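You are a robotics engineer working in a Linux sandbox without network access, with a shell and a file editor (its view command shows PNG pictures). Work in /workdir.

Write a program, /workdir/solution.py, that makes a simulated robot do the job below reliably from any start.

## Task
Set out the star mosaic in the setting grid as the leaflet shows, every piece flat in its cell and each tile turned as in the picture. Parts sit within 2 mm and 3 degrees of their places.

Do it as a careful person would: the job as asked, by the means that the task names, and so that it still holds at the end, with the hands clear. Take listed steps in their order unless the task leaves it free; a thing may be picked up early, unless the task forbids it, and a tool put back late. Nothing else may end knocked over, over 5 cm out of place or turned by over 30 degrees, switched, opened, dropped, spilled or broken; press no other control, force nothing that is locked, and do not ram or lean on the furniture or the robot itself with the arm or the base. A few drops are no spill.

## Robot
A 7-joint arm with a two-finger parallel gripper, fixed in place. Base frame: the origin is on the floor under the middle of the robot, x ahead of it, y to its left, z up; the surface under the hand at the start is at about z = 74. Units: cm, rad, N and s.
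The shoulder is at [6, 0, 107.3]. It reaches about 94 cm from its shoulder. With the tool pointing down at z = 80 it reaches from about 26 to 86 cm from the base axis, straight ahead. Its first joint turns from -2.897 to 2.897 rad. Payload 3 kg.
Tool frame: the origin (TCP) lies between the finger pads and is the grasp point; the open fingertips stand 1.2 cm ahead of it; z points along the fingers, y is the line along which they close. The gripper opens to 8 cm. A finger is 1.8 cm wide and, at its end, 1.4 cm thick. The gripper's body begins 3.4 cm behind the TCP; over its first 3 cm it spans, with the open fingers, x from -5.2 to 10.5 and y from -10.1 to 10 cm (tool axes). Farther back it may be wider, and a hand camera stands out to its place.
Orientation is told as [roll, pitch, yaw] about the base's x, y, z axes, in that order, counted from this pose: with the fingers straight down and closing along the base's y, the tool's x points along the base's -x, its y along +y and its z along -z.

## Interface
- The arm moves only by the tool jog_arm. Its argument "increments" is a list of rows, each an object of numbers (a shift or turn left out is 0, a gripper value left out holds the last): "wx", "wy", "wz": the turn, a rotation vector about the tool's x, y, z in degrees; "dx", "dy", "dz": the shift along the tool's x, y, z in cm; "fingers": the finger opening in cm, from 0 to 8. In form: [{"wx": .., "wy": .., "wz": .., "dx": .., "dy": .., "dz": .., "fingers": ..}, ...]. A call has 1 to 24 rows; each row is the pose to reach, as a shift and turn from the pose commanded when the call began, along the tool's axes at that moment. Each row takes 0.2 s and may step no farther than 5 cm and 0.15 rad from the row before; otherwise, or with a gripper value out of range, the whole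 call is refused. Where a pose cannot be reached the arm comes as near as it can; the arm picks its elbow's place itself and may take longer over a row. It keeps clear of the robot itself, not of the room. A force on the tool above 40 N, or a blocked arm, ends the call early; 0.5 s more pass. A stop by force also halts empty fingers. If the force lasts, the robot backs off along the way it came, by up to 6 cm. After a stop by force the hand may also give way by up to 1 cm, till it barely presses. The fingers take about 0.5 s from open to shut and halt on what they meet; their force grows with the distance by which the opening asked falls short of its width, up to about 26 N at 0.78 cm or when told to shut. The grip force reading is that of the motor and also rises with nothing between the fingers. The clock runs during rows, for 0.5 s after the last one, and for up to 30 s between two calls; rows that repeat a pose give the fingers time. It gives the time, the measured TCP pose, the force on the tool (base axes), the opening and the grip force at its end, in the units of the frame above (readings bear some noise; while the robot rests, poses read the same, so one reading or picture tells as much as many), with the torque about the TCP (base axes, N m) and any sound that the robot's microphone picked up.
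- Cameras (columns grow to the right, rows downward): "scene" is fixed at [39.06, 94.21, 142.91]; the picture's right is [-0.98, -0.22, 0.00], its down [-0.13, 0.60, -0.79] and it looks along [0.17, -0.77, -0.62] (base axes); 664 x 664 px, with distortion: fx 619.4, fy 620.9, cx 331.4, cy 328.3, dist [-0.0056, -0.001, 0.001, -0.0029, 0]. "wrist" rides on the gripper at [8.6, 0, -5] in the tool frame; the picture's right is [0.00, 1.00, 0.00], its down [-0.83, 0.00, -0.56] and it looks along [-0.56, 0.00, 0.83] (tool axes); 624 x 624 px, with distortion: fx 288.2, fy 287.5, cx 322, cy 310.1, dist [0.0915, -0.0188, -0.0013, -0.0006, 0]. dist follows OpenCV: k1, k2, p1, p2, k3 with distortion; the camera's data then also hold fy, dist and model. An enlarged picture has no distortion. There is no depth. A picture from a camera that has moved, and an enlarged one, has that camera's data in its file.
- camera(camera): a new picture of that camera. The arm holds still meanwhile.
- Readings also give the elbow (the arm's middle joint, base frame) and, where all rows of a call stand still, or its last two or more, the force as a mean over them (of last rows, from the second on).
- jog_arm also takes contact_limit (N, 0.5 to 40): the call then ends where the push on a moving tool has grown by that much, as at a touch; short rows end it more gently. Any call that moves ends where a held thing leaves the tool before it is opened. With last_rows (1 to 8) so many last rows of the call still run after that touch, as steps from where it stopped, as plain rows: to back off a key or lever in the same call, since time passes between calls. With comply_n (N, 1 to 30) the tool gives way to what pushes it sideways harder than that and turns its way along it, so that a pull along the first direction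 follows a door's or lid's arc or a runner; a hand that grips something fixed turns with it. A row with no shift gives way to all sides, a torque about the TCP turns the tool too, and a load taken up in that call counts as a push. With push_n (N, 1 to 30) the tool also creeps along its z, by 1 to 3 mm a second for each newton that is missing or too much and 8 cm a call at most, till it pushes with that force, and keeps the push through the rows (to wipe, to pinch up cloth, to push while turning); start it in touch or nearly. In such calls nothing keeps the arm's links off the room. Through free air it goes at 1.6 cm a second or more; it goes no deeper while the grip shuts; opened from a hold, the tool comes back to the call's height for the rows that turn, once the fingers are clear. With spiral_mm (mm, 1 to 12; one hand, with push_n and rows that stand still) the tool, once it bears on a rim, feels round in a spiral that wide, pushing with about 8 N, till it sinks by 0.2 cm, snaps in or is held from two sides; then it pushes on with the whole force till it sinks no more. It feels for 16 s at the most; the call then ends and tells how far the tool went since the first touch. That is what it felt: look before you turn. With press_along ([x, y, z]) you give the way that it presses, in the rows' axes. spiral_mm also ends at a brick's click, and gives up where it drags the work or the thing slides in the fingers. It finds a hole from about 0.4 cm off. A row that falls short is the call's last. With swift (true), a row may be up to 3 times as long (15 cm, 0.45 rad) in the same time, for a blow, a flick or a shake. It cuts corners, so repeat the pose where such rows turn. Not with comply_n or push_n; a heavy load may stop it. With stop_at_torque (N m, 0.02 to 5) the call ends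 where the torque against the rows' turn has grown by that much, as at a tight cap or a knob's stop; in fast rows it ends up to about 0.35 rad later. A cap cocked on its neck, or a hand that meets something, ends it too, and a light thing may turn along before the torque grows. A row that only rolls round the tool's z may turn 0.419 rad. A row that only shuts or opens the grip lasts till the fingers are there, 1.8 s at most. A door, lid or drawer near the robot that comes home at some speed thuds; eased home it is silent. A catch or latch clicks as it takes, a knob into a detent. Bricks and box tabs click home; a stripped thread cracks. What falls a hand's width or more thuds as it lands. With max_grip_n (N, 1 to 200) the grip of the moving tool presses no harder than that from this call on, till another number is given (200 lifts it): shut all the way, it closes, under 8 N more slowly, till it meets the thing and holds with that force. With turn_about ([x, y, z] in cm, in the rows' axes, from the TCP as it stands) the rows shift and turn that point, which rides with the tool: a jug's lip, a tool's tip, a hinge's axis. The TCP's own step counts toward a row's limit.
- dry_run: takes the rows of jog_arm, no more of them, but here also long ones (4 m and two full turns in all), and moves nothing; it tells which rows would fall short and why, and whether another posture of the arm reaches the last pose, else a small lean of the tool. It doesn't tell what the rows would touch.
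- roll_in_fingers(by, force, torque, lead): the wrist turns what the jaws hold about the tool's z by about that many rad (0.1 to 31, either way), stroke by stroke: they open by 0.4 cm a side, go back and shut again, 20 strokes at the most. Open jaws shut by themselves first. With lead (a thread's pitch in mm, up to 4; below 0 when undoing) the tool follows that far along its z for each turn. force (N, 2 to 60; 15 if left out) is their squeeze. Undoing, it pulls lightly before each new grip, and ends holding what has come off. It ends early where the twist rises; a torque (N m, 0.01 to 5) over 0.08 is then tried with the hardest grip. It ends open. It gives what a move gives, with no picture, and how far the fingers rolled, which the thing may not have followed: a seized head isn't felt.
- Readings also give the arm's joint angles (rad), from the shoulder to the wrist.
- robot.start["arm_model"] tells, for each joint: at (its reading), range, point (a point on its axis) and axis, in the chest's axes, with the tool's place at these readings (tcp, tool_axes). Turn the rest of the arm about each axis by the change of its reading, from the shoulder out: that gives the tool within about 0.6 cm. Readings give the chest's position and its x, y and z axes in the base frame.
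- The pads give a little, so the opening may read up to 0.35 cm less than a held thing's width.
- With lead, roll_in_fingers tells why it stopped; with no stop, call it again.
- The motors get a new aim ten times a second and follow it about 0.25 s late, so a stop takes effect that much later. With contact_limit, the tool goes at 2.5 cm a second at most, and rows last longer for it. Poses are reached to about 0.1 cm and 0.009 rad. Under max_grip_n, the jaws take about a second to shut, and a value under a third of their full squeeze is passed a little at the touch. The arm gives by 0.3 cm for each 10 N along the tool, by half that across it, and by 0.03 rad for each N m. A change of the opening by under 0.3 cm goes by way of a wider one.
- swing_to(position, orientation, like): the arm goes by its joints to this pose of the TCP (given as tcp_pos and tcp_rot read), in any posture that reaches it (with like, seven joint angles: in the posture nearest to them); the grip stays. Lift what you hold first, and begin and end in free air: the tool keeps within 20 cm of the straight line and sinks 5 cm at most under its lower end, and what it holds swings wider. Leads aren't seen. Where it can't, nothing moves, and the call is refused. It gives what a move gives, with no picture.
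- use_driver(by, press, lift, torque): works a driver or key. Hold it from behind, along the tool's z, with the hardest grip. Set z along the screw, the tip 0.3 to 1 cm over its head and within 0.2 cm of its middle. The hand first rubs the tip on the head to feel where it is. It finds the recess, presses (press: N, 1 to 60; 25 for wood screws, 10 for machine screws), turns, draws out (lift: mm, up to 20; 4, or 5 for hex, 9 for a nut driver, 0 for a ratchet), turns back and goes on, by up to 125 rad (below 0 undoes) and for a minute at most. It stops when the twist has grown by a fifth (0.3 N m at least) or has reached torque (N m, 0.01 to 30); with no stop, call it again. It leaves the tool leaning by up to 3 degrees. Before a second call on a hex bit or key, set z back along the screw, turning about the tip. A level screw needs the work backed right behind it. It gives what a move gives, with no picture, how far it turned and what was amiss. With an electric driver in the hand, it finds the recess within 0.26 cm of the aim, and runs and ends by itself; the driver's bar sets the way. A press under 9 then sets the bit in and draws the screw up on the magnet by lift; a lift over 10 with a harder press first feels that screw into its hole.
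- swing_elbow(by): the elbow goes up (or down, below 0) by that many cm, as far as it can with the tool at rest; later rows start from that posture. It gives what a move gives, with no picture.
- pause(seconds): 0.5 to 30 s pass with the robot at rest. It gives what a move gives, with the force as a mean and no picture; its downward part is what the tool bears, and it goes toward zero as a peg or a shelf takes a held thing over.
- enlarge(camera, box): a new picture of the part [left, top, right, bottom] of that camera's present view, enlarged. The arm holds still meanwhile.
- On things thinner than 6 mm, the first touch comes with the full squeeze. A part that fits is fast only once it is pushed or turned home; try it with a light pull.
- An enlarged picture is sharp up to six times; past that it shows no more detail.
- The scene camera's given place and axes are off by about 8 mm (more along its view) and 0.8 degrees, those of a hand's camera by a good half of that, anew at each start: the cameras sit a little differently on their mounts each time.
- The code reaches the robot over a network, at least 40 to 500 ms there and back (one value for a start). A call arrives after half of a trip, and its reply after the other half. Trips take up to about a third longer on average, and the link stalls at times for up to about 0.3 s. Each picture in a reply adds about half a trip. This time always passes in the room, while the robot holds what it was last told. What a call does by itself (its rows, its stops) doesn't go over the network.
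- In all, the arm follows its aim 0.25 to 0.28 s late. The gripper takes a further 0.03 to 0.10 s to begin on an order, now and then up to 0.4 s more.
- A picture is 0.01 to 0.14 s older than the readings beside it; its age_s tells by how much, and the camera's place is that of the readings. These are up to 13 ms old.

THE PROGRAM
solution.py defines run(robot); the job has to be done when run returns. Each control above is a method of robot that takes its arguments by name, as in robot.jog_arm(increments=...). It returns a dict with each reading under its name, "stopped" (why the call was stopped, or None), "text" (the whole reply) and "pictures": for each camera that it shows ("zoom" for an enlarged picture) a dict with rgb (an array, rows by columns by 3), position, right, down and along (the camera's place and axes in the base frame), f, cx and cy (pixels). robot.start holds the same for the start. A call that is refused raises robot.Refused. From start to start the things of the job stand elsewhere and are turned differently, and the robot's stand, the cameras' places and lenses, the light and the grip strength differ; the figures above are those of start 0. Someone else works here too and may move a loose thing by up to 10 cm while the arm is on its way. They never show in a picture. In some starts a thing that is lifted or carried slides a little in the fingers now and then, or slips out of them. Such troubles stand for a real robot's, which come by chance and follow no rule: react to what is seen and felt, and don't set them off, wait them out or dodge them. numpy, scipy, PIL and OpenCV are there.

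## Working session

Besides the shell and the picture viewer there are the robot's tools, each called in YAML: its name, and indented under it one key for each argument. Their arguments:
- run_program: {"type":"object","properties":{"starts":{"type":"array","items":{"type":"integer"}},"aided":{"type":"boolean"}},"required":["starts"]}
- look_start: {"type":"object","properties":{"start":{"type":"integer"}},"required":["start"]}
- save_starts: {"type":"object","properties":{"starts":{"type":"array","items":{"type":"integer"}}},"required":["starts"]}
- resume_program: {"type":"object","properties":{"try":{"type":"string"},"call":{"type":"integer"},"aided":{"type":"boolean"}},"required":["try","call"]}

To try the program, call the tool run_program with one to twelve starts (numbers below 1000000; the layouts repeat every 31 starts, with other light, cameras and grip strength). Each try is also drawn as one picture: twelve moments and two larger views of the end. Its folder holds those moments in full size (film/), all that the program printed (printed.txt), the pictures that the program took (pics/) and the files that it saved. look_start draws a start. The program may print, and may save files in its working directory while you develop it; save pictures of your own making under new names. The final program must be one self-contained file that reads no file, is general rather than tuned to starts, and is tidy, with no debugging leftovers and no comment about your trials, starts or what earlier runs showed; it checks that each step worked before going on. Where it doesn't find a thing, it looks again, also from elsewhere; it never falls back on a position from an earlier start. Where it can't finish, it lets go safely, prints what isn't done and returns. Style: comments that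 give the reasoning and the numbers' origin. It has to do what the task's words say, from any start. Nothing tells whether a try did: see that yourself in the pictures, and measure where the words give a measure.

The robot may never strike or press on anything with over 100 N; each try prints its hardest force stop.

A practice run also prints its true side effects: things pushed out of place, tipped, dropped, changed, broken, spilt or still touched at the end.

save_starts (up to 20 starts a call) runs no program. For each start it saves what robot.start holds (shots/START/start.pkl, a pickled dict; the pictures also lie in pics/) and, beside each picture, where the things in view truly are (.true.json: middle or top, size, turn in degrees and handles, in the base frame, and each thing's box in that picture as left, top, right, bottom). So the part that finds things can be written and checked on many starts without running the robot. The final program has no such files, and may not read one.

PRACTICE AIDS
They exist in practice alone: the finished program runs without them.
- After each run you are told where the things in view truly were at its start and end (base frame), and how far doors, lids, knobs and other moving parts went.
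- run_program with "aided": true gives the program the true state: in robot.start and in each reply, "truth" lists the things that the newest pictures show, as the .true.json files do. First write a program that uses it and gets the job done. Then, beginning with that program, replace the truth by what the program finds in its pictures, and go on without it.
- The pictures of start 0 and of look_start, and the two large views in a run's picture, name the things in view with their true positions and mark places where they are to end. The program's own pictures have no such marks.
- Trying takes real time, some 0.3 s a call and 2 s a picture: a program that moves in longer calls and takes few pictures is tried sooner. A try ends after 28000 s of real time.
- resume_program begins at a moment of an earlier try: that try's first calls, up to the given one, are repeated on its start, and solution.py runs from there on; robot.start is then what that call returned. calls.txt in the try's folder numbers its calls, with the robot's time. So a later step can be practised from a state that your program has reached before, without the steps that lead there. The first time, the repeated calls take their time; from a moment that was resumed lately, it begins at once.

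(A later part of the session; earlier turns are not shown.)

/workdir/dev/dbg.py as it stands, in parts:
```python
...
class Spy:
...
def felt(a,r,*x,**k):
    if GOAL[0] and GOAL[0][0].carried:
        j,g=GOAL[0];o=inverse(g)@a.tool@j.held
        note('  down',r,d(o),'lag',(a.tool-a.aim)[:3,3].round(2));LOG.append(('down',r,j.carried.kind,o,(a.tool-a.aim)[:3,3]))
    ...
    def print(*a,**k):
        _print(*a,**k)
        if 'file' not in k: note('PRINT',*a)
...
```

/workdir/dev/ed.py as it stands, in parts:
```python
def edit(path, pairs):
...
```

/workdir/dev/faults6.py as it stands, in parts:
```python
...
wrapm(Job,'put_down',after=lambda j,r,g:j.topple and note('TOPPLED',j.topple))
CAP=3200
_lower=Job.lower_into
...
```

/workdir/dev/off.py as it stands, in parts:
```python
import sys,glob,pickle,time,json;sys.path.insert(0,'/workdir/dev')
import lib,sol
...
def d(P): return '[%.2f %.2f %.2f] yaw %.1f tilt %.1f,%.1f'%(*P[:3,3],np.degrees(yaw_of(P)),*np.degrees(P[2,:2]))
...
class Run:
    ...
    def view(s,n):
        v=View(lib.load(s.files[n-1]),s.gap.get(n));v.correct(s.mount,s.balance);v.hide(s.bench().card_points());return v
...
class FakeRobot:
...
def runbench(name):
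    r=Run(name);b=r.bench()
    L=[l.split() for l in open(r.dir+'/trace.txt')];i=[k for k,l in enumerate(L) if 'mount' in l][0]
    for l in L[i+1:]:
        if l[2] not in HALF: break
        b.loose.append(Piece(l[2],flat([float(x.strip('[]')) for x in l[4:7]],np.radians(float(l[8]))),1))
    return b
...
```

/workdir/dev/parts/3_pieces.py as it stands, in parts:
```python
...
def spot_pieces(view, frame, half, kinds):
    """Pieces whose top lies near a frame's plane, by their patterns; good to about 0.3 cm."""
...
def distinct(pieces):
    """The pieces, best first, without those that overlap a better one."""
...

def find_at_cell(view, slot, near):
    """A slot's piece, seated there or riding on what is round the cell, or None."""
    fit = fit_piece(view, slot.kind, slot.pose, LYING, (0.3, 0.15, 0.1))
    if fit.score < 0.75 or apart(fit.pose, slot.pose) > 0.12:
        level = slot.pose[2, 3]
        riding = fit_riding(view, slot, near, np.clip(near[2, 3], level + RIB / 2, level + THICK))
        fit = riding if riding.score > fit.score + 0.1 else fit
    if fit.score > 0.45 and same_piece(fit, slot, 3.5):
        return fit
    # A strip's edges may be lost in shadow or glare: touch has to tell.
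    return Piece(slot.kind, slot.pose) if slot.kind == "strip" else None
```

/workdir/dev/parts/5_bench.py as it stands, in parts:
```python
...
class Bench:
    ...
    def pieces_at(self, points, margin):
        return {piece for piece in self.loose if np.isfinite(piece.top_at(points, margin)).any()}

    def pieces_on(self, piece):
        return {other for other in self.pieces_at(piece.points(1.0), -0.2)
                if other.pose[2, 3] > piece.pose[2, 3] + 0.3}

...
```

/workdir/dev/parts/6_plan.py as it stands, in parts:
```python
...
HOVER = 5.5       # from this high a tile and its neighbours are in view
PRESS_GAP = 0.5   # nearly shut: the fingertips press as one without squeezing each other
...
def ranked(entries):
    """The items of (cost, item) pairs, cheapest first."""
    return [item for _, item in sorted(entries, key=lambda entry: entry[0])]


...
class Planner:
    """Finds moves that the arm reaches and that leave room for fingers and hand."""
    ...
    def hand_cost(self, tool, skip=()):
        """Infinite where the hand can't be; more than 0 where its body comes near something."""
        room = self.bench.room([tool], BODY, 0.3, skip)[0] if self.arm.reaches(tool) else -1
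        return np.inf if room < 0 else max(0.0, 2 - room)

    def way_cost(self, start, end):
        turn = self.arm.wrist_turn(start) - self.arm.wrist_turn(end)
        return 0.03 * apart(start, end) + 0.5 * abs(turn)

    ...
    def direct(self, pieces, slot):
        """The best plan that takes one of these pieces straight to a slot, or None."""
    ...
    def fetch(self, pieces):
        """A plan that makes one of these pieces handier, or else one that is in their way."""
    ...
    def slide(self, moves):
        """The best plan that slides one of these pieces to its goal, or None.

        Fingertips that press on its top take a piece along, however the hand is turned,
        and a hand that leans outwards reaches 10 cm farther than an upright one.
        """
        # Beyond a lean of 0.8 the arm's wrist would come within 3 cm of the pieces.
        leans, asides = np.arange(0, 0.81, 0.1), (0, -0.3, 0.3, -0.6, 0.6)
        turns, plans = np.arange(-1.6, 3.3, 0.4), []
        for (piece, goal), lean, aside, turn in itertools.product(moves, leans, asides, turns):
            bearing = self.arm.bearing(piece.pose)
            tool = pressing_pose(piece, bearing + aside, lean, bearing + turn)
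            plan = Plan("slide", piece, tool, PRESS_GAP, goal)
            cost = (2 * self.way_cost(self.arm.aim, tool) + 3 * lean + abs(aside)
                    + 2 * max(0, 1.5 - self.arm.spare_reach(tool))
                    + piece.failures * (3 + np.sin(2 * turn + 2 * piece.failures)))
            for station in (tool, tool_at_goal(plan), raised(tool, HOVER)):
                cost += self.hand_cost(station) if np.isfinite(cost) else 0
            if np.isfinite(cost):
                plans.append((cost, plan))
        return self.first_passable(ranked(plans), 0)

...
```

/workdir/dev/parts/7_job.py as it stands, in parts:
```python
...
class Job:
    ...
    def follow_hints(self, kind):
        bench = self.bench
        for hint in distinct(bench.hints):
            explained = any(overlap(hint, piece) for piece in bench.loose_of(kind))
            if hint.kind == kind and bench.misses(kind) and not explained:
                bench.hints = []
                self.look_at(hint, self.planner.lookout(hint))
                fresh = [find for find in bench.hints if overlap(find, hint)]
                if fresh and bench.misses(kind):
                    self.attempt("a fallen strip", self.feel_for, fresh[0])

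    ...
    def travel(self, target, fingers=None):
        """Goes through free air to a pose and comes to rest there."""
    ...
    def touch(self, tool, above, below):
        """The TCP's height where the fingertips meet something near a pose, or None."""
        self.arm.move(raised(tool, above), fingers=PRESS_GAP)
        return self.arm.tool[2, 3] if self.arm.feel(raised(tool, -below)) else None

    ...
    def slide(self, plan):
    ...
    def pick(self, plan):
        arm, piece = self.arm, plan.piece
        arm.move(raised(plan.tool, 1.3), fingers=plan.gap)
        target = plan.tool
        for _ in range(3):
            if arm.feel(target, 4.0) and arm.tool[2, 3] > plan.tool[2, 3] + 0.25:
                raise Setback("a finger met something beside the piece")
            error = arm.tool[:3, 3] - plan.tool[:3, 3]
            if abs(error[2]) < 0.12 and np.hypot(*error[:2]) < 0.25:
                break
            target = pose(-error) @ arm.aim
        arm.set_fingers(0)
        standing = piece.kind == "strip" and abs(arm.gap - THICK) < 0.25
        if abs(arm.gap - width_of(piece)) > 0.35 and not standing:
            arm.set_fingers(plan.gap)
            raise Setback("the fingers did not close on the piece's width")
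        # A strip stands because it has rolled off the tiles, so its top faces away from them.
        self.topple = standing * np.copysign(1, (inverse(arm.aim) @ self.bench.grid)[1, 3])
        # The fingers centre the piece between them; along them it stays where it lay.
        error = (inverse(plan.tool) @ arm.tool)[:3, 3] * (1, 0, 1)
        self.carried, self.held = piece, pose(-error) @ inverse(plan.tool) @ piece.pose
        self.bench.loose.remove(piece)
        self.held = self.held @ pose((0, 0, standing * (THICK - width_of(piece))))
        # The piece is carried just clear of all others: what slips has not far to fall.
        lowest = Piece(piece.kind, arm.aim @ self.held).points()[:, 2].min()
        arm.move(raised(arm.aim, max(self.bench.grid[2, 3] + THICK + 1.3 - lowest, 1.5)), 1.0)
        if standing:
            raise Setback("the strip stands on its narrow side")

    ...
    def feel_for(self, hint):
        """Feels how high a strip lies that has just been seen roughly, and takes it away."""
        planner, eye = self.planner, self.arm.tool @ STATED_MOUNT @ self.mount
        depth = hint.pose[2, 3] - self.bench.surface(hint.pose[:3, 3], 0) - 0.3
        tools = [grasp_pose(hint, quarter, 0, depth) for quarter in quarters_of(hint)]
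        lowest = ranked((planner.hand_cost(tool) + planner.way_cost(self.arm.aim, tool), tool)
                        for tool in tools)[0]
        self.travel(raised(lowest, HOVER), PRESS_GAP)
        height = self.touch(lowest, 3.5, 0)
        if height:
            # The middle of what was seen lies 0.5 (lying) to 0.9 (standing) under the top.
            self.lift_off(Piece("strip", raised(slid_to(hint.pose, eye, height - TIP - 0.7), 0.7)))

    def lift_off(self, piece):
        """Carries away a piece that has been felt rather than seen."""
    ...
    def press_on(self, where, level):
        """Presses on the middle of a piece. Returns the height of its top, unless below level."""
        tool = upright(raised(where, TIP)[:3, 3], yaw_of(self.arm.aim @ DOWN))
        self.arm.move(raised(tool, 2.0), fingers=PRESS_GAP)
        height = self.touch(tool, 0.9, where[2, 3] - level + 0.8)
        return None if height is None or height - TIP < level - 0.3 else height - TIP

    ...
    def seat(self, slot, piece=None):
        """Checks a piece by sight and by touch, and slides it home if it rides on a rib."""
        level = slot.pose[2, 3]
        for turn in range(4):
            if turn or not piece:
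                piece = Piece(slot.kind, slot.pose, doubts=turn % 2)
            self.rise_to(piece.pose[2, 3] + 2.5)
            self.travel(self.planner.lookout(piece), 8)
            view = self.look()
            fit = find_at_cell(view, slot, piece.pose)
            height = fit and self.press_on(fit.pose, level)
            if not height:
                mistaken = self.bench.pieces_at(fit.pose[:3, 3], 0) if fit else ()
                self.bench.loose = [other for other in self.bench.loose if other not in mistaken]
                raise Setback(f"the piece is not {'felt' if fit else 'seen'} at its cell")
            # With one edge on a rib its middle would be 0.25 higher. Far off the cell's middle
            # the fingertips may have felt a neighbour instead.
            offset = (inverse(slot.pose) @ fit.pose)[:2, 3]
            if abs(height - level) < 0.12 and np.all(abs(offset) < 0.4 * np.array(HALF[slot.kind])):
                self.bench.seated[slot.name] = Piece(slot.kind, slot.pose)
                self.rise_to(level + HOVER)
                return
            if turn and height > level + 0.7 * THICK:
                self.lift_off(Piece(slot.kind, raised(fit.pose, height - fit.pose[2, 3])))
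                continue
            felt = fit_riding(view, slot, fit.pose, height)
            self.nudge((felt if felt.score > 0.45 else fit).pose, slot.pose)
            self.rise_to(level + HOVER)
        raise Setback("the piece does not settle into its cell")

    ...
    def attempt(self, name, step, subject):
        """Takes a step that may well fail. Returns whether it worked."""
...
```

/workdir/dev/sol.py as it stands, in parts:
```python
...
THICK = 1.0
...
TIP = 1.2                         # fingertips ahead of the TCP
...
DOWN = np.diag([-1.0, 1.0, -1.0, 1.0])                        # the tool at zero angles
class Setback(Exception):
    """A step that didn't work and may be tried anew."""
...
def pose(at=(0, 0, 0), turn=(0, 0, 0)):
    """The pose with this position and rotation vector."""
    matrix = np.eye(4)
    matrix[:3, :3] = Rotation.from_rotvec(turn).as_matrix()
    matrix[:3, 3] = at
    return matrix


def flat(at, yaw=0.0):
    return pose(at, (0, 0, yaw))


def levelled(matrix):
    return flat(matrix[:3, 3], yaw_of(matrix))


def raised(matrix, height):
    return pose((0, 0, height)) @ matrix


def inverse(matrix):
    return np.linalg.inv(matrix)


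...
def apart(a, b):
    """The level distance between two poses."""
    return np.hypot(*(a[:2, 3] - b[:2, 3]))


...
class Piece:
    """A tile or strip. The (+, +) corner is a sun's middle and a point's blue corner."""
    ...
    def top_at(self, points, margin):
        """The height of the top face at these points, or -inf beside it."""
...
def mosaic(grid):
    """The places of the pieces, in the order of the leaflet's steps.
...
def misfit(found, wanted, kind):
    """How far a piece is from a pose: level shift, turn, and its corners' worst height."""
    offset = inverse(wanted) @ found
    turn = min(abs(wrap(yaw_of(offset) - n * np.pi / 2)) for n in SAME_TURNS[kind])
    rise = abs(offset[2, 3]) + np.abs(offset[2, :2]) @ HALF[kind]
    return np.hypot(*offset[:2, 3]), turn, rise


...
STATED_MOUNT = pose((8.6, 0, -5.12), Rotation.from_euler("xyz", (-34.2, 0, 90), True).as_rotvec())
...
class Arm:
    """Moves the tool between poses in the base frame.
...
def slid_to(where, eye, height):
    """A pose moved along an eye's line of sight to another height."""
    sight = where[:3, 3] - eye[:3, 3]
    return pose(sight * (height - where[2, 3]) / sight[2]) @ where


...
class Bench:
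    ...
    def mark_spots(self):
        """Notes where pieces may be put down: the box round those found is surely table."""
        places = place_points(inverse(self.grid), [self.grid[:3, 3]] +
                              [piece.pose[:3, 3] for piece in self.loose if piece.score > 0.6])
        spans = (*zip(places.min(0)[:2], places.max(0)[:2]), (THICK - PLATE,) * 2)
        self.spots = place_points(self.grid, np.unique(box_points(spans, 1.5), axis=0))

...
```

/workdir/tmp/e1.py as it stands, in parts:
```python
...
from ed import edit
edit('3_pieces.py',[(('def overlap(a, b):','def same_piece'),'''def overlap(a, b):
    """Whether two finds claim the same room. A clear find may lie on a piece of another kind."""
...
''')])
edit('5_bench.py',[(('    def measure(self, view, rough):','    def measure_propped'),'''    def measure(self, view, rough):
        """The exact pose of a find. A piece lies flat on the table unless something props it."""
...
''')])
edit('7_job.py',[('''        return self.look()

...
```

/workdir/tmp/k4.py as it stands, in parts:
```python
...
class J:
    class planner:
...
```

```bash
cd /workdir; cat > /tmp/e.py <<'EOF'
import sys;sys.path.insert(0,'/workdir/dev')
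from ed import edit
edit('6_plan.py',[('''        # Beyond a lean of 0.8 the arm's wrist would come within 3 cm of the pieces.
        leans, asides = np.arange(0, 0.81, 0.1),''','''        # Flat fingertips may jerk as they drag, so they always press with an edge. Beyond a lean
        # of 0.8 the arm's wrist would come within 3 cm of the pieces.
        leans, asides = np.arange(0.2, 0.81, 0.1),''')])
edit('3_pieces.py',[('''def find_at_cell(''','''def find_askew(view, felt):
    """A strip across its channel where a top was felt, or None. A fit goes for the channel."""
    for find in distinct(spot_pieces(view, raised(levelled(felt), -THICK / 2), 14, ["strip"])):
        if misfit(find.pose, felt, "strip")[1] > 0.1 and np.isfinite(find.top_at(felt[:3, 3], 1.5)):
            return Piece("strip", raised(find.pose, THICK / 2))
    return None


def find_at_cell(''')])
edit('7_job.py',[('''        bench = self.bench
        for hint in distinct(bench.hints):
''','''        """Looks closely at what may be a fallen strip, and lifts it or else drags it free."""
        bench = self.bench
        for hint, step in itertools.product(distinct(bench.hints), (self.feel_for, self.drag_free)):
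'''),
('self.attempt("a fallen strip", self.feel_for, fresh[0])','self.attempt("a fallen strip", step, fresh[0])'),
('''        lowest = ranked((planner.hand_cost(tool) + planner.way_cost(self.arm.aim, tool), tool)
                        for tool in tools)[0]
        self.travel(raised(lowest, HOVER), PRESS_GAP)
        height = self.touch(lowest, 3.5, 0)
        if height:
            # The middle of what was seen lies 0.5 (lying) to 0.9 (standing) under the top.
            self.lift_off(Piece("strip", raised(slid_to(hint.pose, eye, height - TIP - 0.7), 0.7)))
''','''        tools = ranked((planner.way_cost(self.arm.aim, tool), tool) for tool in tools
                       if np.isfinite(planner.hand_cost(tool)))
        if not tools:
            return
        self.travel(raised(tools[0], HOVER), PRESS_GAP)
        height = self.touch(tools[0], 3.5, 0)
        if height:
            # The middle of what was seen lies 0.5 (lying) to 0.9 (standing) under the top.
            self.lift_off(Piece("strip", raised(slid_to(hint.pose, eye, height - TIP - 0.7), 0.7)))

    def drag_free(self, hint):
        """Drags a strip off the grid's edge, mostly along its length lest it roll over."""
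        # Leaning or standing there, its top is about 1.9 high.
        piece = Piece("strip", raised(hint.pose, 0.5), failures=2)
        away = -np.copysign(1.5, (inverse(piece.pose) @ self.bench.grid)[1, 3])
        plan = self.planner.slide([(piece, piece.pose @ pose((way, away, 0))) for way in (-3, 3)])
        if plan:
            self.travel(raised(plan.tool, HOVER), plan.gap)
            self.slide(plan)
'''),
('''            if turn and height > level + 0.7 * THICK:
                self.lift_off(Piece(slot.kind, raised(fit.pose, height - fit.pose[2, 3])))
                continue
''','''            top = raised(fit.pose, height - fit.pose[2, 3])
            askew = slot.kind == "strip" and find_askew(view, top)
            if height > level + 0.7 * THICK and (turn or askew):
                self.lift_off(askew or Piece(slot.kind, top))
                continue
''')])
EOF
python /tmp/e.py; dev/build.sh; awk 'length>100{print FILENAME": "FNR}' dev/parts/*; cat > tmp/t30.py <<'EOF'
import sys;sys.path.insert(0,'/workdir/dev')
from off import *
for name in ('030_start158','030_start163','027_start162','027_start164','027_start158'):
    r=Run(name);slots=mosaic(r.grid);n=None
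    for e in r.log:
        if e[0]=='inspect': n,kind,near=e[1:]
        if e[0]=='proud' and kind=='strip' and e[1] and e[1]>0.2:
            s=min(slots[16:],key=lambda s:apart(s.pose,near));a=find_askew(r.view(n),raised(s.pose,e[1]))
            T=[p for p in r.truth[n] if p.kind=='strip' and apart(p.pose,s.pose)<6]
            print(name[-3:],n,'%.2f'%e[1],a and d(a.pose)[:32],'T',[d(p.pose)[:32] for p in T])
b=runbench('030_start158');b.mark_spots();slots=mosaic(b.grid);print(d(b.card))
for s in slots[:17]: b.seated[s.name]=Piece(s.kind,s.pose)
arm=Arm(FakeRobot());pl=Planner(arm,b,STATED_MOUNT)
p=Piece('strip',flat((82.0,10.5,75.9),np.pi/2),failures=2);b.loose=[]
q=pl.slide([(p,p.pose@pose((w,-1.5,0))) for w in (-3,3)]);print(q and (d(q.tool@DOWN),d(q.goal)))
for x,y,yaw in ((83.2,7.5,90),(82.5,13,88),(84.5,10,95)):
  p=Piece('strip',flat((x,y,b.table+1),np.radians(yaw)),1);b.loose=[p];out=[]
  for i in range(8):
    q=pl.direct([p],slots[17]) or pl.fetch([p])
    if not q: out.append('NONE');break
    out.append(q.deed+d(q.goal)[:12]);p.pose=q.goal
    if q.deed=='set':break
  print(out)
EOF
python tmp/t30.py
```

```text
158 68 0.52 None T ['[80.40 7.90 76.30] yaw -94.0 til']
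158 69 0.51 None T ['[80.70 7.90 76.30] yaw -96.0 til']
158 84 0.51 None T ['[79.80 13.90 76.30] yaw 93.0 til', '[82.30 10.40 75.40] yaw -90.0 ti']
158 85 0.52 None T ['[79.90 13.20 76.30] yaw 93.0 til', '[82.40 10.50 75.40] yaw -90.0 ti']
158 128 0.91 [57.13 11.80 76.73] yaw -70.1 ti T ['[57.50 12.40 76.70] yaw 104.0 ti']
158 129 0.91 [57.62 11.30 76.73] yaw -72.6 ti T ['[57.50 11.60 76.70] yaw 111.0 ti']
158 136 0.91 [58.62 6.79 76.73] yaw -65.1 til T ['[56.90 11.70 76.60] yaw 109.0 ti']
158 137 0.90 [56.87 10.30 76.72] yaw -72.6 ti T ['[56.90 10.60 76.60] yaw 110.0 ti']
158 139 0.92 [58.12 7.55 76.74] yaw -67.6 til T ['[56.90 10.60 76.60] yaw 110.0 ti']
158 140 0.94 [57.12 8.55 76.76] yaw -75.1 til T ['[56.80 9.70 76.60] yaw 109.0 til']
163 66 0.28 None T ['[79.70 9.20 76.10] yaw -90.0 til']
163 75 0.97 None T []
163 76 0.47 None T []
162 137 0.88 [56.66 11.59 76.72] yaw -80.0 ti T ['[57.20 11.90 76.70] yaw 97.0 til']
162 138 0.91 None T ['[57.00 10.70 76.60] yaw 95.0 til']
162 144 0.87 [56.91 8.34 76.71] yaw -80.0 til T ['[57.00 10.70 76.60] yaw 97.0 til']
162 145 0.89 None T ['[57.10 9.90 76.60] yaw 100.0 til']
162 147 0.93 [56.91 8.34 76.77] yaw -77.5 til T ['[57.10 9.90 76.60] yaw 100.0 til']
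162 148 0.92 None T ['[56.90 11.10 76.60] yaw 100.0 ti']
162 186 0.29 None T ['[67.90 -1.50 76.10] yaw 0.0 tilt']
164 127 0.93 [60.59 -51.37 76.78] yaw -142.5  T ['[60.70 -51.10 76.70] yaw -144.0 ']
164 128 0.50 None T ['[60.60 -52.20 76.50] yaw -140.0 ']
164 129 0.49 None T ['[61.60 -51.60 76.30] yaw -139.0 ']
164 146 0.49 None T []
164 151 0.79 None T ['[46.90 -49.60 76.20] yaw 135.0 t']
164 152 0.76 None T ['[46.90 -49.60 76.20] yaw 135.0 t']
164 153 0.76 None T ['[47.10 -49.30 76.20] yaw 135.0 t']
164 154 0.77 None T ['[47.20 -49.20 76.20] yaw 134.0 t']
164 158 0.77 None T ['[47.10 -49.40 76.20] yaw 134.0 t']
164 159 0.78 None T ['[46.90 -49.60 76.20] yaw 134.0 t']
164 160 0.76 None T ['[47.10 -49.30 76.20] yaw 134.0 t']
164 161 0.79 None T ['[47.00 -49.50 76.20] yaw 134.0 t']
164 163 0.75 None T ['[46.80 -49.60 76.20] yaw 135.0 t']
164 164 0.78 None T ['[47.20 -49.20 76.20] yaw 133.0 t']
164 165 0.77 None T ['[47.00 -49.50 76.20] yaw 134.0 t']
164 166 0.78 None T ['[47.00 -49.40 76.20] yaw 134.0 t']
164 170 0.77 None T ['[47.10 -49.30 76.20] yaw 134.0 t']
164 171 0.79 None T ['[47.00 -49.60 76.20] yaw 134.0 t']
164 172 0.77 None T ['[47.20 -49.20 76.20] yaw 133.0 t']
164 173 0.77 None T ['[47.30 -49.20 76.20] yaw 133.0 t']
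164 175 0.76 None T ['[47.00 -49.40 76.20] yaw 133.0 t']
164 181 0.76 None T ['[46.90 -49.60 76.20] yaw 135.0 t']
164 182 0.77 None T ['[46.80 -49.60 76.20] yaw 135.0 t']
164 184 0.77 None T ['[46.90 -49.60 76.20] yaw 135.0 t']
164 186 0.79 None T ['[46.90 -49.60 76.20] yaw 135.0 t']
164 187 0.77 None T ['[47.20 -49.20 76.20] yaw 133.0 t']
164 188 0.77 None T ['[46.90 -49.60 76.20] yaw 135.0 t']
164 189 0.77 None T ['[46.90 -49.50 76.20] yaw 135.0 t']
164 191 0.77 None T ['[47.10 -49.40 76.20] yaw 133.0 t']
164 192 0.77 None T ['[47.10 -49.30 76.20] yaw 134.0 t']
164 193 0.78 None T ['[47.00 -49.50 76.20] yaw 134.0 t']
164 194 0.75 None T ['[47.00 -49.40 76.20] yaw 133.0 t']
158 113 0.94 None T ['[79.50 8.30 76.40] yaw -93.0 til']
158 114 0.28 None T ['[79.80 8.60 76.10] yaw -90.0 til']
158 207 0.90 None T []
158 208 0.92 None T []
[87.16 10.60 74.02] yaw -1.0 tilt 0.0,0.0
('[82.64 10.18 77.25] yaw 7.9 tilt 11.4,0.0', '[83.50 7.50 75.90] yaw 90.0 tilt 0.0,0.0')
['slide[83.20 -5.50', 'slide[83.20 -14.5', 'set[68.13 21.54']
['slide[82.95 25.99', 'slide[83.27 34.99', 'slide[74.27 35.30', 'set[68.13 21.54']
['slide[83.37 22.95', 'slide[82.32 34.90', 'slide[74.35 34.21', 'set[68.13 21.54']
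```

```bash
cd /workdir; cat > /tmp/e.py <<'EOF'
import sys;sys.path.insert(0,'/workdir/dev')
from ed import edit
edit('3_pieces.py',[('''        if misfit(find.pose, felt, "strip")[1] > 0.1 and np.isfinite(find.top_at(felt[:3, 3], 1.5)):
            return Piece("strip", raised(find.pose, THICK / 2))
''','''        along, across = (inverse(find.pose) @ felt)[:2, 3]
        if misfit(find.pose, felt, "strip")[1] > 0.1 and abs(along) < 6 and abs(across) < 2.4:
            # It is taken to be centred where its height is known.
            return Piece("strip", find.pose @ pose((along, 0, THICK / 2)))
''')])
edit('5_bench.py',[('''    def pieces_on(self''','''    def forget(self, pieces):
        self.loose = [piece for piece in self.loose if piece not in pieces]

    def pieces_on(self''')])
edit('7_job.py',[('''            if not height:
                mistaken = self.bench.pieces_at(fit.pose[:3, 3], 0) if fit else ()
                self.bench.loose = [other for other in self.bench.loose if other not in mistaken]
                raise Setback(f"the piece is not {'felt' if fit else 'seen'} at its cell")
''','''            supposed = self.bench.pieces_at(fit.pose[:3, 3], 0.3)
            if not height:
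                self.bench.forget(supposed)
                raise Setback("the piece is not felt at its cell")
'''),
('''            height = fit and self.press_on(fit.pose, level)
''','''            if not fit:
                raise Setback("the piece is not seen at its cell")
            height = self.press_on(fit.pose, level)
'''),
('''                self.lift_off(askew or''','''                self.bench.forget(supposed)
                self.lift_off(askew or'''),
('''                bench.loose.remove(piece)
                return''','''                bench.forget([piece])
                return''')])
EOF
python /tmp/e.py; sed -i 's/^CAP=3200/CAP=2200/' dev/faults6.py; dev/build.sh faults6; awk 'length>100{print FILENAME": "FNR}' dev/parts/*; python tmp/t30.py | sed -n '5,10p'; tail -12 tmp/mc.py; tail -12 tmp/mc2.py; tail -3 tmp/mc0.txt | cut -c1-300
```

```text
158 128 0.91 [57.63 10.41 76.73] yaw -70.1 ti T ['[57.50 12.40 76.70] yaw 104.0 ti']
158 129 0.91 [57.89 10.45 76.73] yaw -72.6 ti T ['[57.50 11.60 76.70] yaw 111.0 ti']
158 136 0.91 [57.02 10.23 76.73] yaw -65.1 ti T ['[56.90 11.70 76.60] yaw 109.0 ti']
158 137 0.90 [56.92 10.14 76.72] yaw -72.6 ti T ['[56.90 10.60 76.60] yaw 110.0 ti']
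158 139 0.92 [57.02 10.21 76.74] yaw -67.6 ti T ['[56.90 10.60 76.60] yaw 110.0 ti']
158 140 0.94 [56.71 10.07 76.76] yaw -75.1 ti T ['[56.80 9.70 76.60] yaw 109.0 til']
            if p.deed=='set': b.loose.remove(p.piece);b.seated[s.name]=Piece(s.kind,s.pose);most=max(most,k);break
            out.append('%s: %s %s (%.0f,%.0f)->(%.0f,%.0f)'%(s.kind,p.deed,p.piece.kind,*p.piece.pose[:2,3],*p.goal[:2,3]))
            p.piece.pose=p.goal
        else:
            print(seed,name,'LOOP',s.name,*out[-6:],sep='\n   ',flush=True);lib.save('tmp/mc_%d.png'%seed,plot(b,j.arm,title=str(seed)));pickle.dump((b,j.arm.aim,s),open('tmp/mc_%d.pkl'%seed,'wb'));return nd,most
    return nd,most
if __name__=='__main__':
    t=time.time();r=[]
    for seed in range(int(sys.argv[1]),int(sys.argv[2])):
        r.append(sim(seed))
        if time.time()-t>520: break
    print(len(names),'layouts',len(r),'sims, displacements',sum(x for x,_ in r),'most steps',np.bincount([m for _,m in r]))
        if not p: break
        j.arm.aim=raised(tool_at_goal(p),HOVER)
        if p.deed=='set': return k
        out.append('%s: %s %s (%.0f,%.0f)->(%.0f,%.0f)'%(s.kind,p.deed,p.piece.kind,*p.piece.pose[:2,3],*p.goal[:2,3]))
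        p.piece.pose=p.goal
    print(seed,name,'LOOP' if p else 'FAIL',*out[:5],sep='\n   ',flush=True);lib.save('tmp/mc_%d.png'%seed,plot(b,j.arm,title=str(seed)));pickle.dump((b,j.arm.aim,s),open('tmp/mc_%d.pkl'%seed,'wb'));return 16
if __name__=='__main__':
    t=time.time();r=[]
    for seed in (range(int(sys.argv[1]),int(sys.argv[2])) if sys.argv[1]!='-' else map(int,sys.argv[2:])):
        r.append(sim(seed))
        if time.time()-t>500: break
    print(len(r),'sims; steps',np.bincount(r))
   sun from [80.85 28.99 75.04] yaw -89.4 tilt -0.0,0.0 to [84.69 23.88 75.04] yaw -78.6 tilt 0.0,0.0
   sun: slide sun (85,24)->(85,22)
133 sims; steps [26 79 20  5  0  0  0  0  0  0  0  0  0  0  0  0  3]
```

```bash
cd /workdir; (nohup sh -c "nice python tmp/mc.py 5000 5200 > tmp/mc0.txt 2>&1; nice python tmp/mc2.py 6000 6200 > tmp/mc1.txt 2>&1" >/dev/null 2>&1 &)
```

```text
(no output)
```

run_program:
  starts: [158,160,164,165]
  aided: true

```text
start 158: the program ran to its end; ended at 1594 s after 871 calls; force stops 0; side effects: none; picture: runs/031_start158/film.png
truly, at the start (base frame, cm): sun mosaic tile middle [52.0, 39.6, 74.5], turned -12.0 degrees; point mosaic tile middle [49.0, -14.7, 74.5], turned 64.0 degrees; point mosaic tile middle [65.8, 28.5, 74.5], turned 88.0 degrees; diamond mosaic tile middle [85.3, 36.9, 74.5], turned -115.0 degrees; border strip middle [58.6, 52.6, 74.5], turned 6.0 degrees; sun mosaic tile middle [66.3, -11.6, 74.5], turned -6.0 degrees; point mosaic tile middle [62.9, 37.5, 74.5], turned 84.0 degrees; point mosaic tile middle [57.1, -13.4, 74.5], turned 178.0 degrees; diamond mosaic tile middle [47.3, 16.7, 74.5], turned -8.0 degrees; border strip middle [69.9, 44.2, 74.5], turned 2.0 degrees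; sun mosaic tile middle [81.0, 28.5, 74.5], turned 86.0 degrees; point mosaic tile middle [80.4, -10.2, 74.5], turned -170.0 degrees; point mosaic tile middle [65.0, -18.6, 74.5], turned 89.0 degrees; diamond mosaic tile middle [73.2, -9.7, 74.5], turned -91.0 degrees; border strip middle [68.0, -24.5, 74.5], turned 0.0 degrees; sun mosaic tile middle [86.8, -19.7, 74.5], turned 108.0 degrees
truly, at the end (base frame, cm): sun mosaic tile middle [70.8, 12.6, 75.3], turned 0.0 degrees; point mosaic tile middle [70.8, 17.8, 75.3], turned 90.0 degrees; point mosaic tile middle [65.6, 17.8, 75.3], turned 0.0 degrees; diamond mosaic tile middle [76.0, 2.2, 75.3], turned -180.0 degrees; border strip middle [68.2, 21.5, 75.3], turned 0.0 degrees; sun mosaic tile middle [65.6, 12.6, 75.3], turned 90.0 degrees; point mosaic tile middle [60.4, 7.4, 75.3], turned 90.0 degrees; point mosaic tile middle [70.8, 2.2, 75.3], turned 180.0 degrees; diamond mosaic tile middle [60.4, 2.2, 75.3], turned 0.0 degrees; border strip middle [79.7, 10.0, 75.3], turned -90.0 degrees; sun mosaic tile middle [65.6, 7.4, 75.3], turned -180.0 degrees; point mosaic tile middle [76.0, 12.6, 75.3], turned -90.0 degrees; point mosaic tile middle [65.6, 2.2, 75.3], turned -90.0 degrees; diamond mosaic tile middle [76.0, 17.8, 75.3], turned -90.0 degrees; border strip middle [56.7, 10.0, 75.3], turned 90.0 degrees; sun mosaic tile middle [70.8, 7.4, 75.3], turned -90.0 degrees
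The mosaic is set out.
robot time 1594.2 cpu 77 pics 134

start 160: the program ran to its end; ended at 1750 s after 895 calls; force stops 0; side effects: none; picture: runs/031_start160/film.png
truly, at the start (base frame, cm): sun mosaic tile middle [43.2, 24.7, 74.5], turned -38.0 degrees; point mosaic tile middle [53.3, -18.2, 74.5], turned 64.0 degrees; point mosaic tile middle [65.3, 27.7, 74.5], turned 89.0 degrees; diamond mosaic tile middle [81.6, 38.7, 74.5], turned -104.0 degrees; border strip middle [74.6, 55.3, 74.5], turned 5.0 degrees; sun mosaic tile middle [63.6, -10.9, 74.5], turned 11.0 degrees; point mosaic tile middle [65.5, 36.1, 74.5], turned 79.0 degrees; point mosaic tile middle [43.1, 2.3, 74.5], turned 148.0 degrees; diamond mosaic tile middle [51.7, 28.0, 74.5], turned -12.0 degrees; border strip middle [76.3, 47.3, 74.5], turned 8.0 degrees; sun mosaic tile middle [83.6, 29.6, 74.5], turned 84.0 degrees; point mosaic tile middle [84.1, -8.8, 74.5], turned 180.0 degrees; point mosaic tile middle [61.7, -19.1, 74.5], turned 97.0 degrees; diamond mosaic tile middle [74.8, -10.2, 74.5], turned -66.0 degrees; border strip middle [63.9, -26.2, 74.5], turned 10.0 degrees; sun mosaic tile middle [83.5, -19.1, 74.5], turned 97.0 degrees
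truly, at the end (base frame, cm): sun mosaic tile middle [70.8, 12.6, 75.3], turned 0.0 degrees; point mosaic tile middle [70.8, 2.2, 75.3], turned 180.0 degrees; point mosaic tile middle [76.0, 7.4, 75.3], turned 0.0 degrees; diamond mosaic tile middle [76.0, 2.2, 75.3], turned -90.0 degrees; border strip middle [68.2, -1.5, 75.3], turned -180.0 degrees; sun mosaic tile middle [65.6, 12.6, 75.3], turned 90.0 degrees; point mosaic tile middle [65.6, 17.8, 75.3], turned 0.0 degrees; point mosaic tile middle [60.4, 7.4, 75.3], turned 90.0 degrees; diamond mosaic tile middle [60.4, 17.8, 75.3], turned 0.0 degrees; border strip middle [68.2, 21.5, 75.3], turned 0.0 degrees; sun mosaic tile middle [70.8, 7.4, 75.3], turned -90.0 degrees; point mosaic tile middle [65.6, 2.2, 75.3], turned -90.0 degrees; point mosaic tile middle [70.8, 17.8, 75.3], turned 90.0 degrees; diamond mosaic tile middle [76.0, 17.8, 75.3], turned 0.0 degrees; border strip middle [79.7, 10.0, 75.3], turned 90.0 degrees; sun mosaic tile middle [65.6, 7.4, 75.3], turned 180.0 degrees
The mosaic is set out.
robot time 1749.9 cpu 85 pics 154

start 164: the program ran to its end; ended at 1440 s after 760 calls; force stops 0; side effects: none; picture: runs/031_start164/film.png
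truly, at the start (base frame, cm): sun mosaic tile middle [54.3, -13.5, 74.5], turned -57.0 degrees; point mosaic tile middle [27.2, -39.2, 74.5], turned 70.0 degrees; point mosaic tile middle [67.7, -24.9, 74.5], turned 54.0 degrees; diamond mosaic tile middle [88.2, -27.3, 74.5], turned -121.0 degrees; border strip middle [92.5, -17.6, 74.5], turned -42.0 degrees; sun mosaic tile middle [38.0, -52.5, 74.5], turned -33.0 degrees; point mosaic tile middle [66.2, -11.1, 74.5], turned 27.0 degrees; point mosaic tile middle [30.4, -48.1, 74.5], turned 125.0 degrees; diamond mosaic tile middle [45.6, -21.4, 74.5], turned -50.0 degrees; border strip middle [77.4, -14.0, 74.5], turned -43.0 degrees; sun mosaic tile middle [80.5, -35.6, 74.5], turned 69.0 degrees; point mosaic tile middle [50.6, -65.3, 74.5], turned 113.0 degrees; point mosaic tile middle [33.9, -58.8, 74.5], turned 54.0 degrees; diamond mosaic tile middle [43.6, -58.2, 74.5], turned -121.0 degrees; border strip middle [28.2, -63.3, 74.5], turned -44.0 degrees; sun mosaic tile middle [44.7, -74.8, 74.5], turned 41.0 degrees
truly, at the end (base frame, cm): sun mosaic tile middle [59.0, -41.2, 75.3], turned -46.0 degrees; point mosaic tile middle [62.7, -37.5, 75.3], turned 45.0 degrees; point mosaic tile middle [62.6, -44.9, 75.3], turned -135.0 degrees; diamond mosaic tile middle [55.3, -52.2, 75.3], turned -135.0 degrees; border strip middle [47.1, -49.3, 75.3], turned -45.0 degrees; sun mosaic tile middle [55.3, -37.5, 75.3], turned 45.0 degrees; point mosaic tile middle [47.9, -44.8, 75.3], turned -135.0 degrees; point mosaic tile middle [48.0, -37.5, 75.3], turned 45.0 degrees; diamond mosaic tile middle [44.2, -41.1, 75.3], turned -45.0 degrees; border strip middle [63.4, -33.0, 75.3], turned -45.0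 degrees; sun mosaic tile middle [51.6, -41.2, 75.3], turned 135.0 degrees; point mosaic tile middle [51.6, -48.5, 75.3], turned 135.0 degrees; point mosaic tile middle [59.0, -33.8, 75.3], turned -46.0 degrees; diamond mosaic tile middle [66.3, -41.2, 75.3], turned -135.0 degrees; border strip middle [63.4, -49.3, 75.3], turned 45.0 degrees; sun mosaic tile middle [55.3, -44.8, 75.3], turned -136.0 degrees
The mosaic is set out.
robot time 1440.0 cpu 77 pics 121

start 165: the program ran to its end; ended at 1463 s after 745 calls; force stops 0; side effects: none; picture: runs/031_start165/film.png
truly, at the start (base frame, cm): sun mosaic tile middle [45.3, 30.4, 74.5], turned -2.0 degrees; point mosaic tile middle [49.8, -19.2, 74.5], turned 62.0 degrees; point mosaic tile middle [64.1, 29.2, 74.5], turned 99.0 degrees; diamond mosaic tile middle [79.7, 38.9, 74.5], turned -92.0 degrees; border strip middle [69.5, 55.4, 74.5], turned 14.0 degrees; sun mosaic tile middle [64.1, -8.5, 74.5], turned -24.0 degrees; point mosaic tile middle [57.5, 37.8, 74.5], turned 70.0 degrees; point mosaic tile middle [46.1, 0.9, 74.5], turned -164.0 degrees; diamond mosaic tile middle [45.7, 21.1, 74.5], turned 22.0 degrees; border strip middle [57.5, 46.5, 74.5], turned 5.0 degrees; sun mosaic tile middle [81.9, 30.8, 74.5], turned 88.0 degrees; point mosaic tile middle [81.5, -10.5, 74.5], turned -161.0 degrees; point mosaic tile middle [58.1, -19.9, 74.5], turned 81.0 degrees; diamond mosaic tile middle [72.0, -11.5, 74.5], turned -85.0 degrees; border strip middle [61.2, -27.5, 74.5], turned 2.0 degrees; sun mosaic tile middle [83.3, -19.8, 74.5], turned 62.0 degrees
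truly, at the end (base frame, cm): sun mosaic tile middle [70.8, 12.6, 75.3], turned 0.0 degrees; point mosaic tile middle [70.8, 17.8, 75.3], turned 90.0 degrees; point mosaic tile middle [65.6, 17.9, 75.3], turned 0.0 degrees; diamond mosaic tile middle [76.0, 2.3, 75.3], turned -90.0 degrees; border strip middle [68.2, -1.5, 75.3], turned 0.0 degrees; sun mosaic tile middle [65.6, 12.7, 75.3], turned 90.0 degrees; point mosaic tile middle [60.4, 7.4, 75.3], turned 90.0 degrees; point mosaic tile middle [70.8, 2.2, 75.3], turned 180.0 degrees; diamond mosaic tile middle [60.4, 17.9, 75.3], turned 0.0 degrees; border strip middle [56.7, 10.0, 75.3], turned -90.0 degrees; sun mosaic tile middle [70.8, 7.5, 75.3], turned -90.0 degrees; point mosaic tile middle [65.6, 2.2, 75.3], turned -90.0 degrees; point mosaic tile middle [76.0, 7.5, 75.3], turned 0.0 degrees; diamond mosaic tile middle [76.0, 17.9, 75.3], turned -89.0 degrees; border strip middle [79.7, 10.0, 75.3], turned 90.0 degrees; sun mosaic tile middle [65.6, 7.4, 75.3], turned -179.0 degrees
The mosaic is set out.
robot time 1463.2 cpu 71 pics 115
```

```bash
cd /workdir && cat tmp/mc0.txt | tail -20; cat tmp/mc1.txt | tail -20; cat dev/build.sh; dev/build.sh final; wc solution.py; awk 'length>100' solution.py
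```

```text
20 layouts 58 sims, displacements 221 most steps [ 0  9 38  6  5]
200 sims; steps [ 45 118  30   6   1]
#!/bin/bash
cd /workdir; cat dev/parts/[1-8]_*.py > dev/sol.py
if [ "$1" = final ]; then cp dev/sol.py solution.py; elif [ -n "$1" ]; then cat dev/sol.py dev/$1.py > solution.py; fi
 1953 12178 96281 solution.py
```

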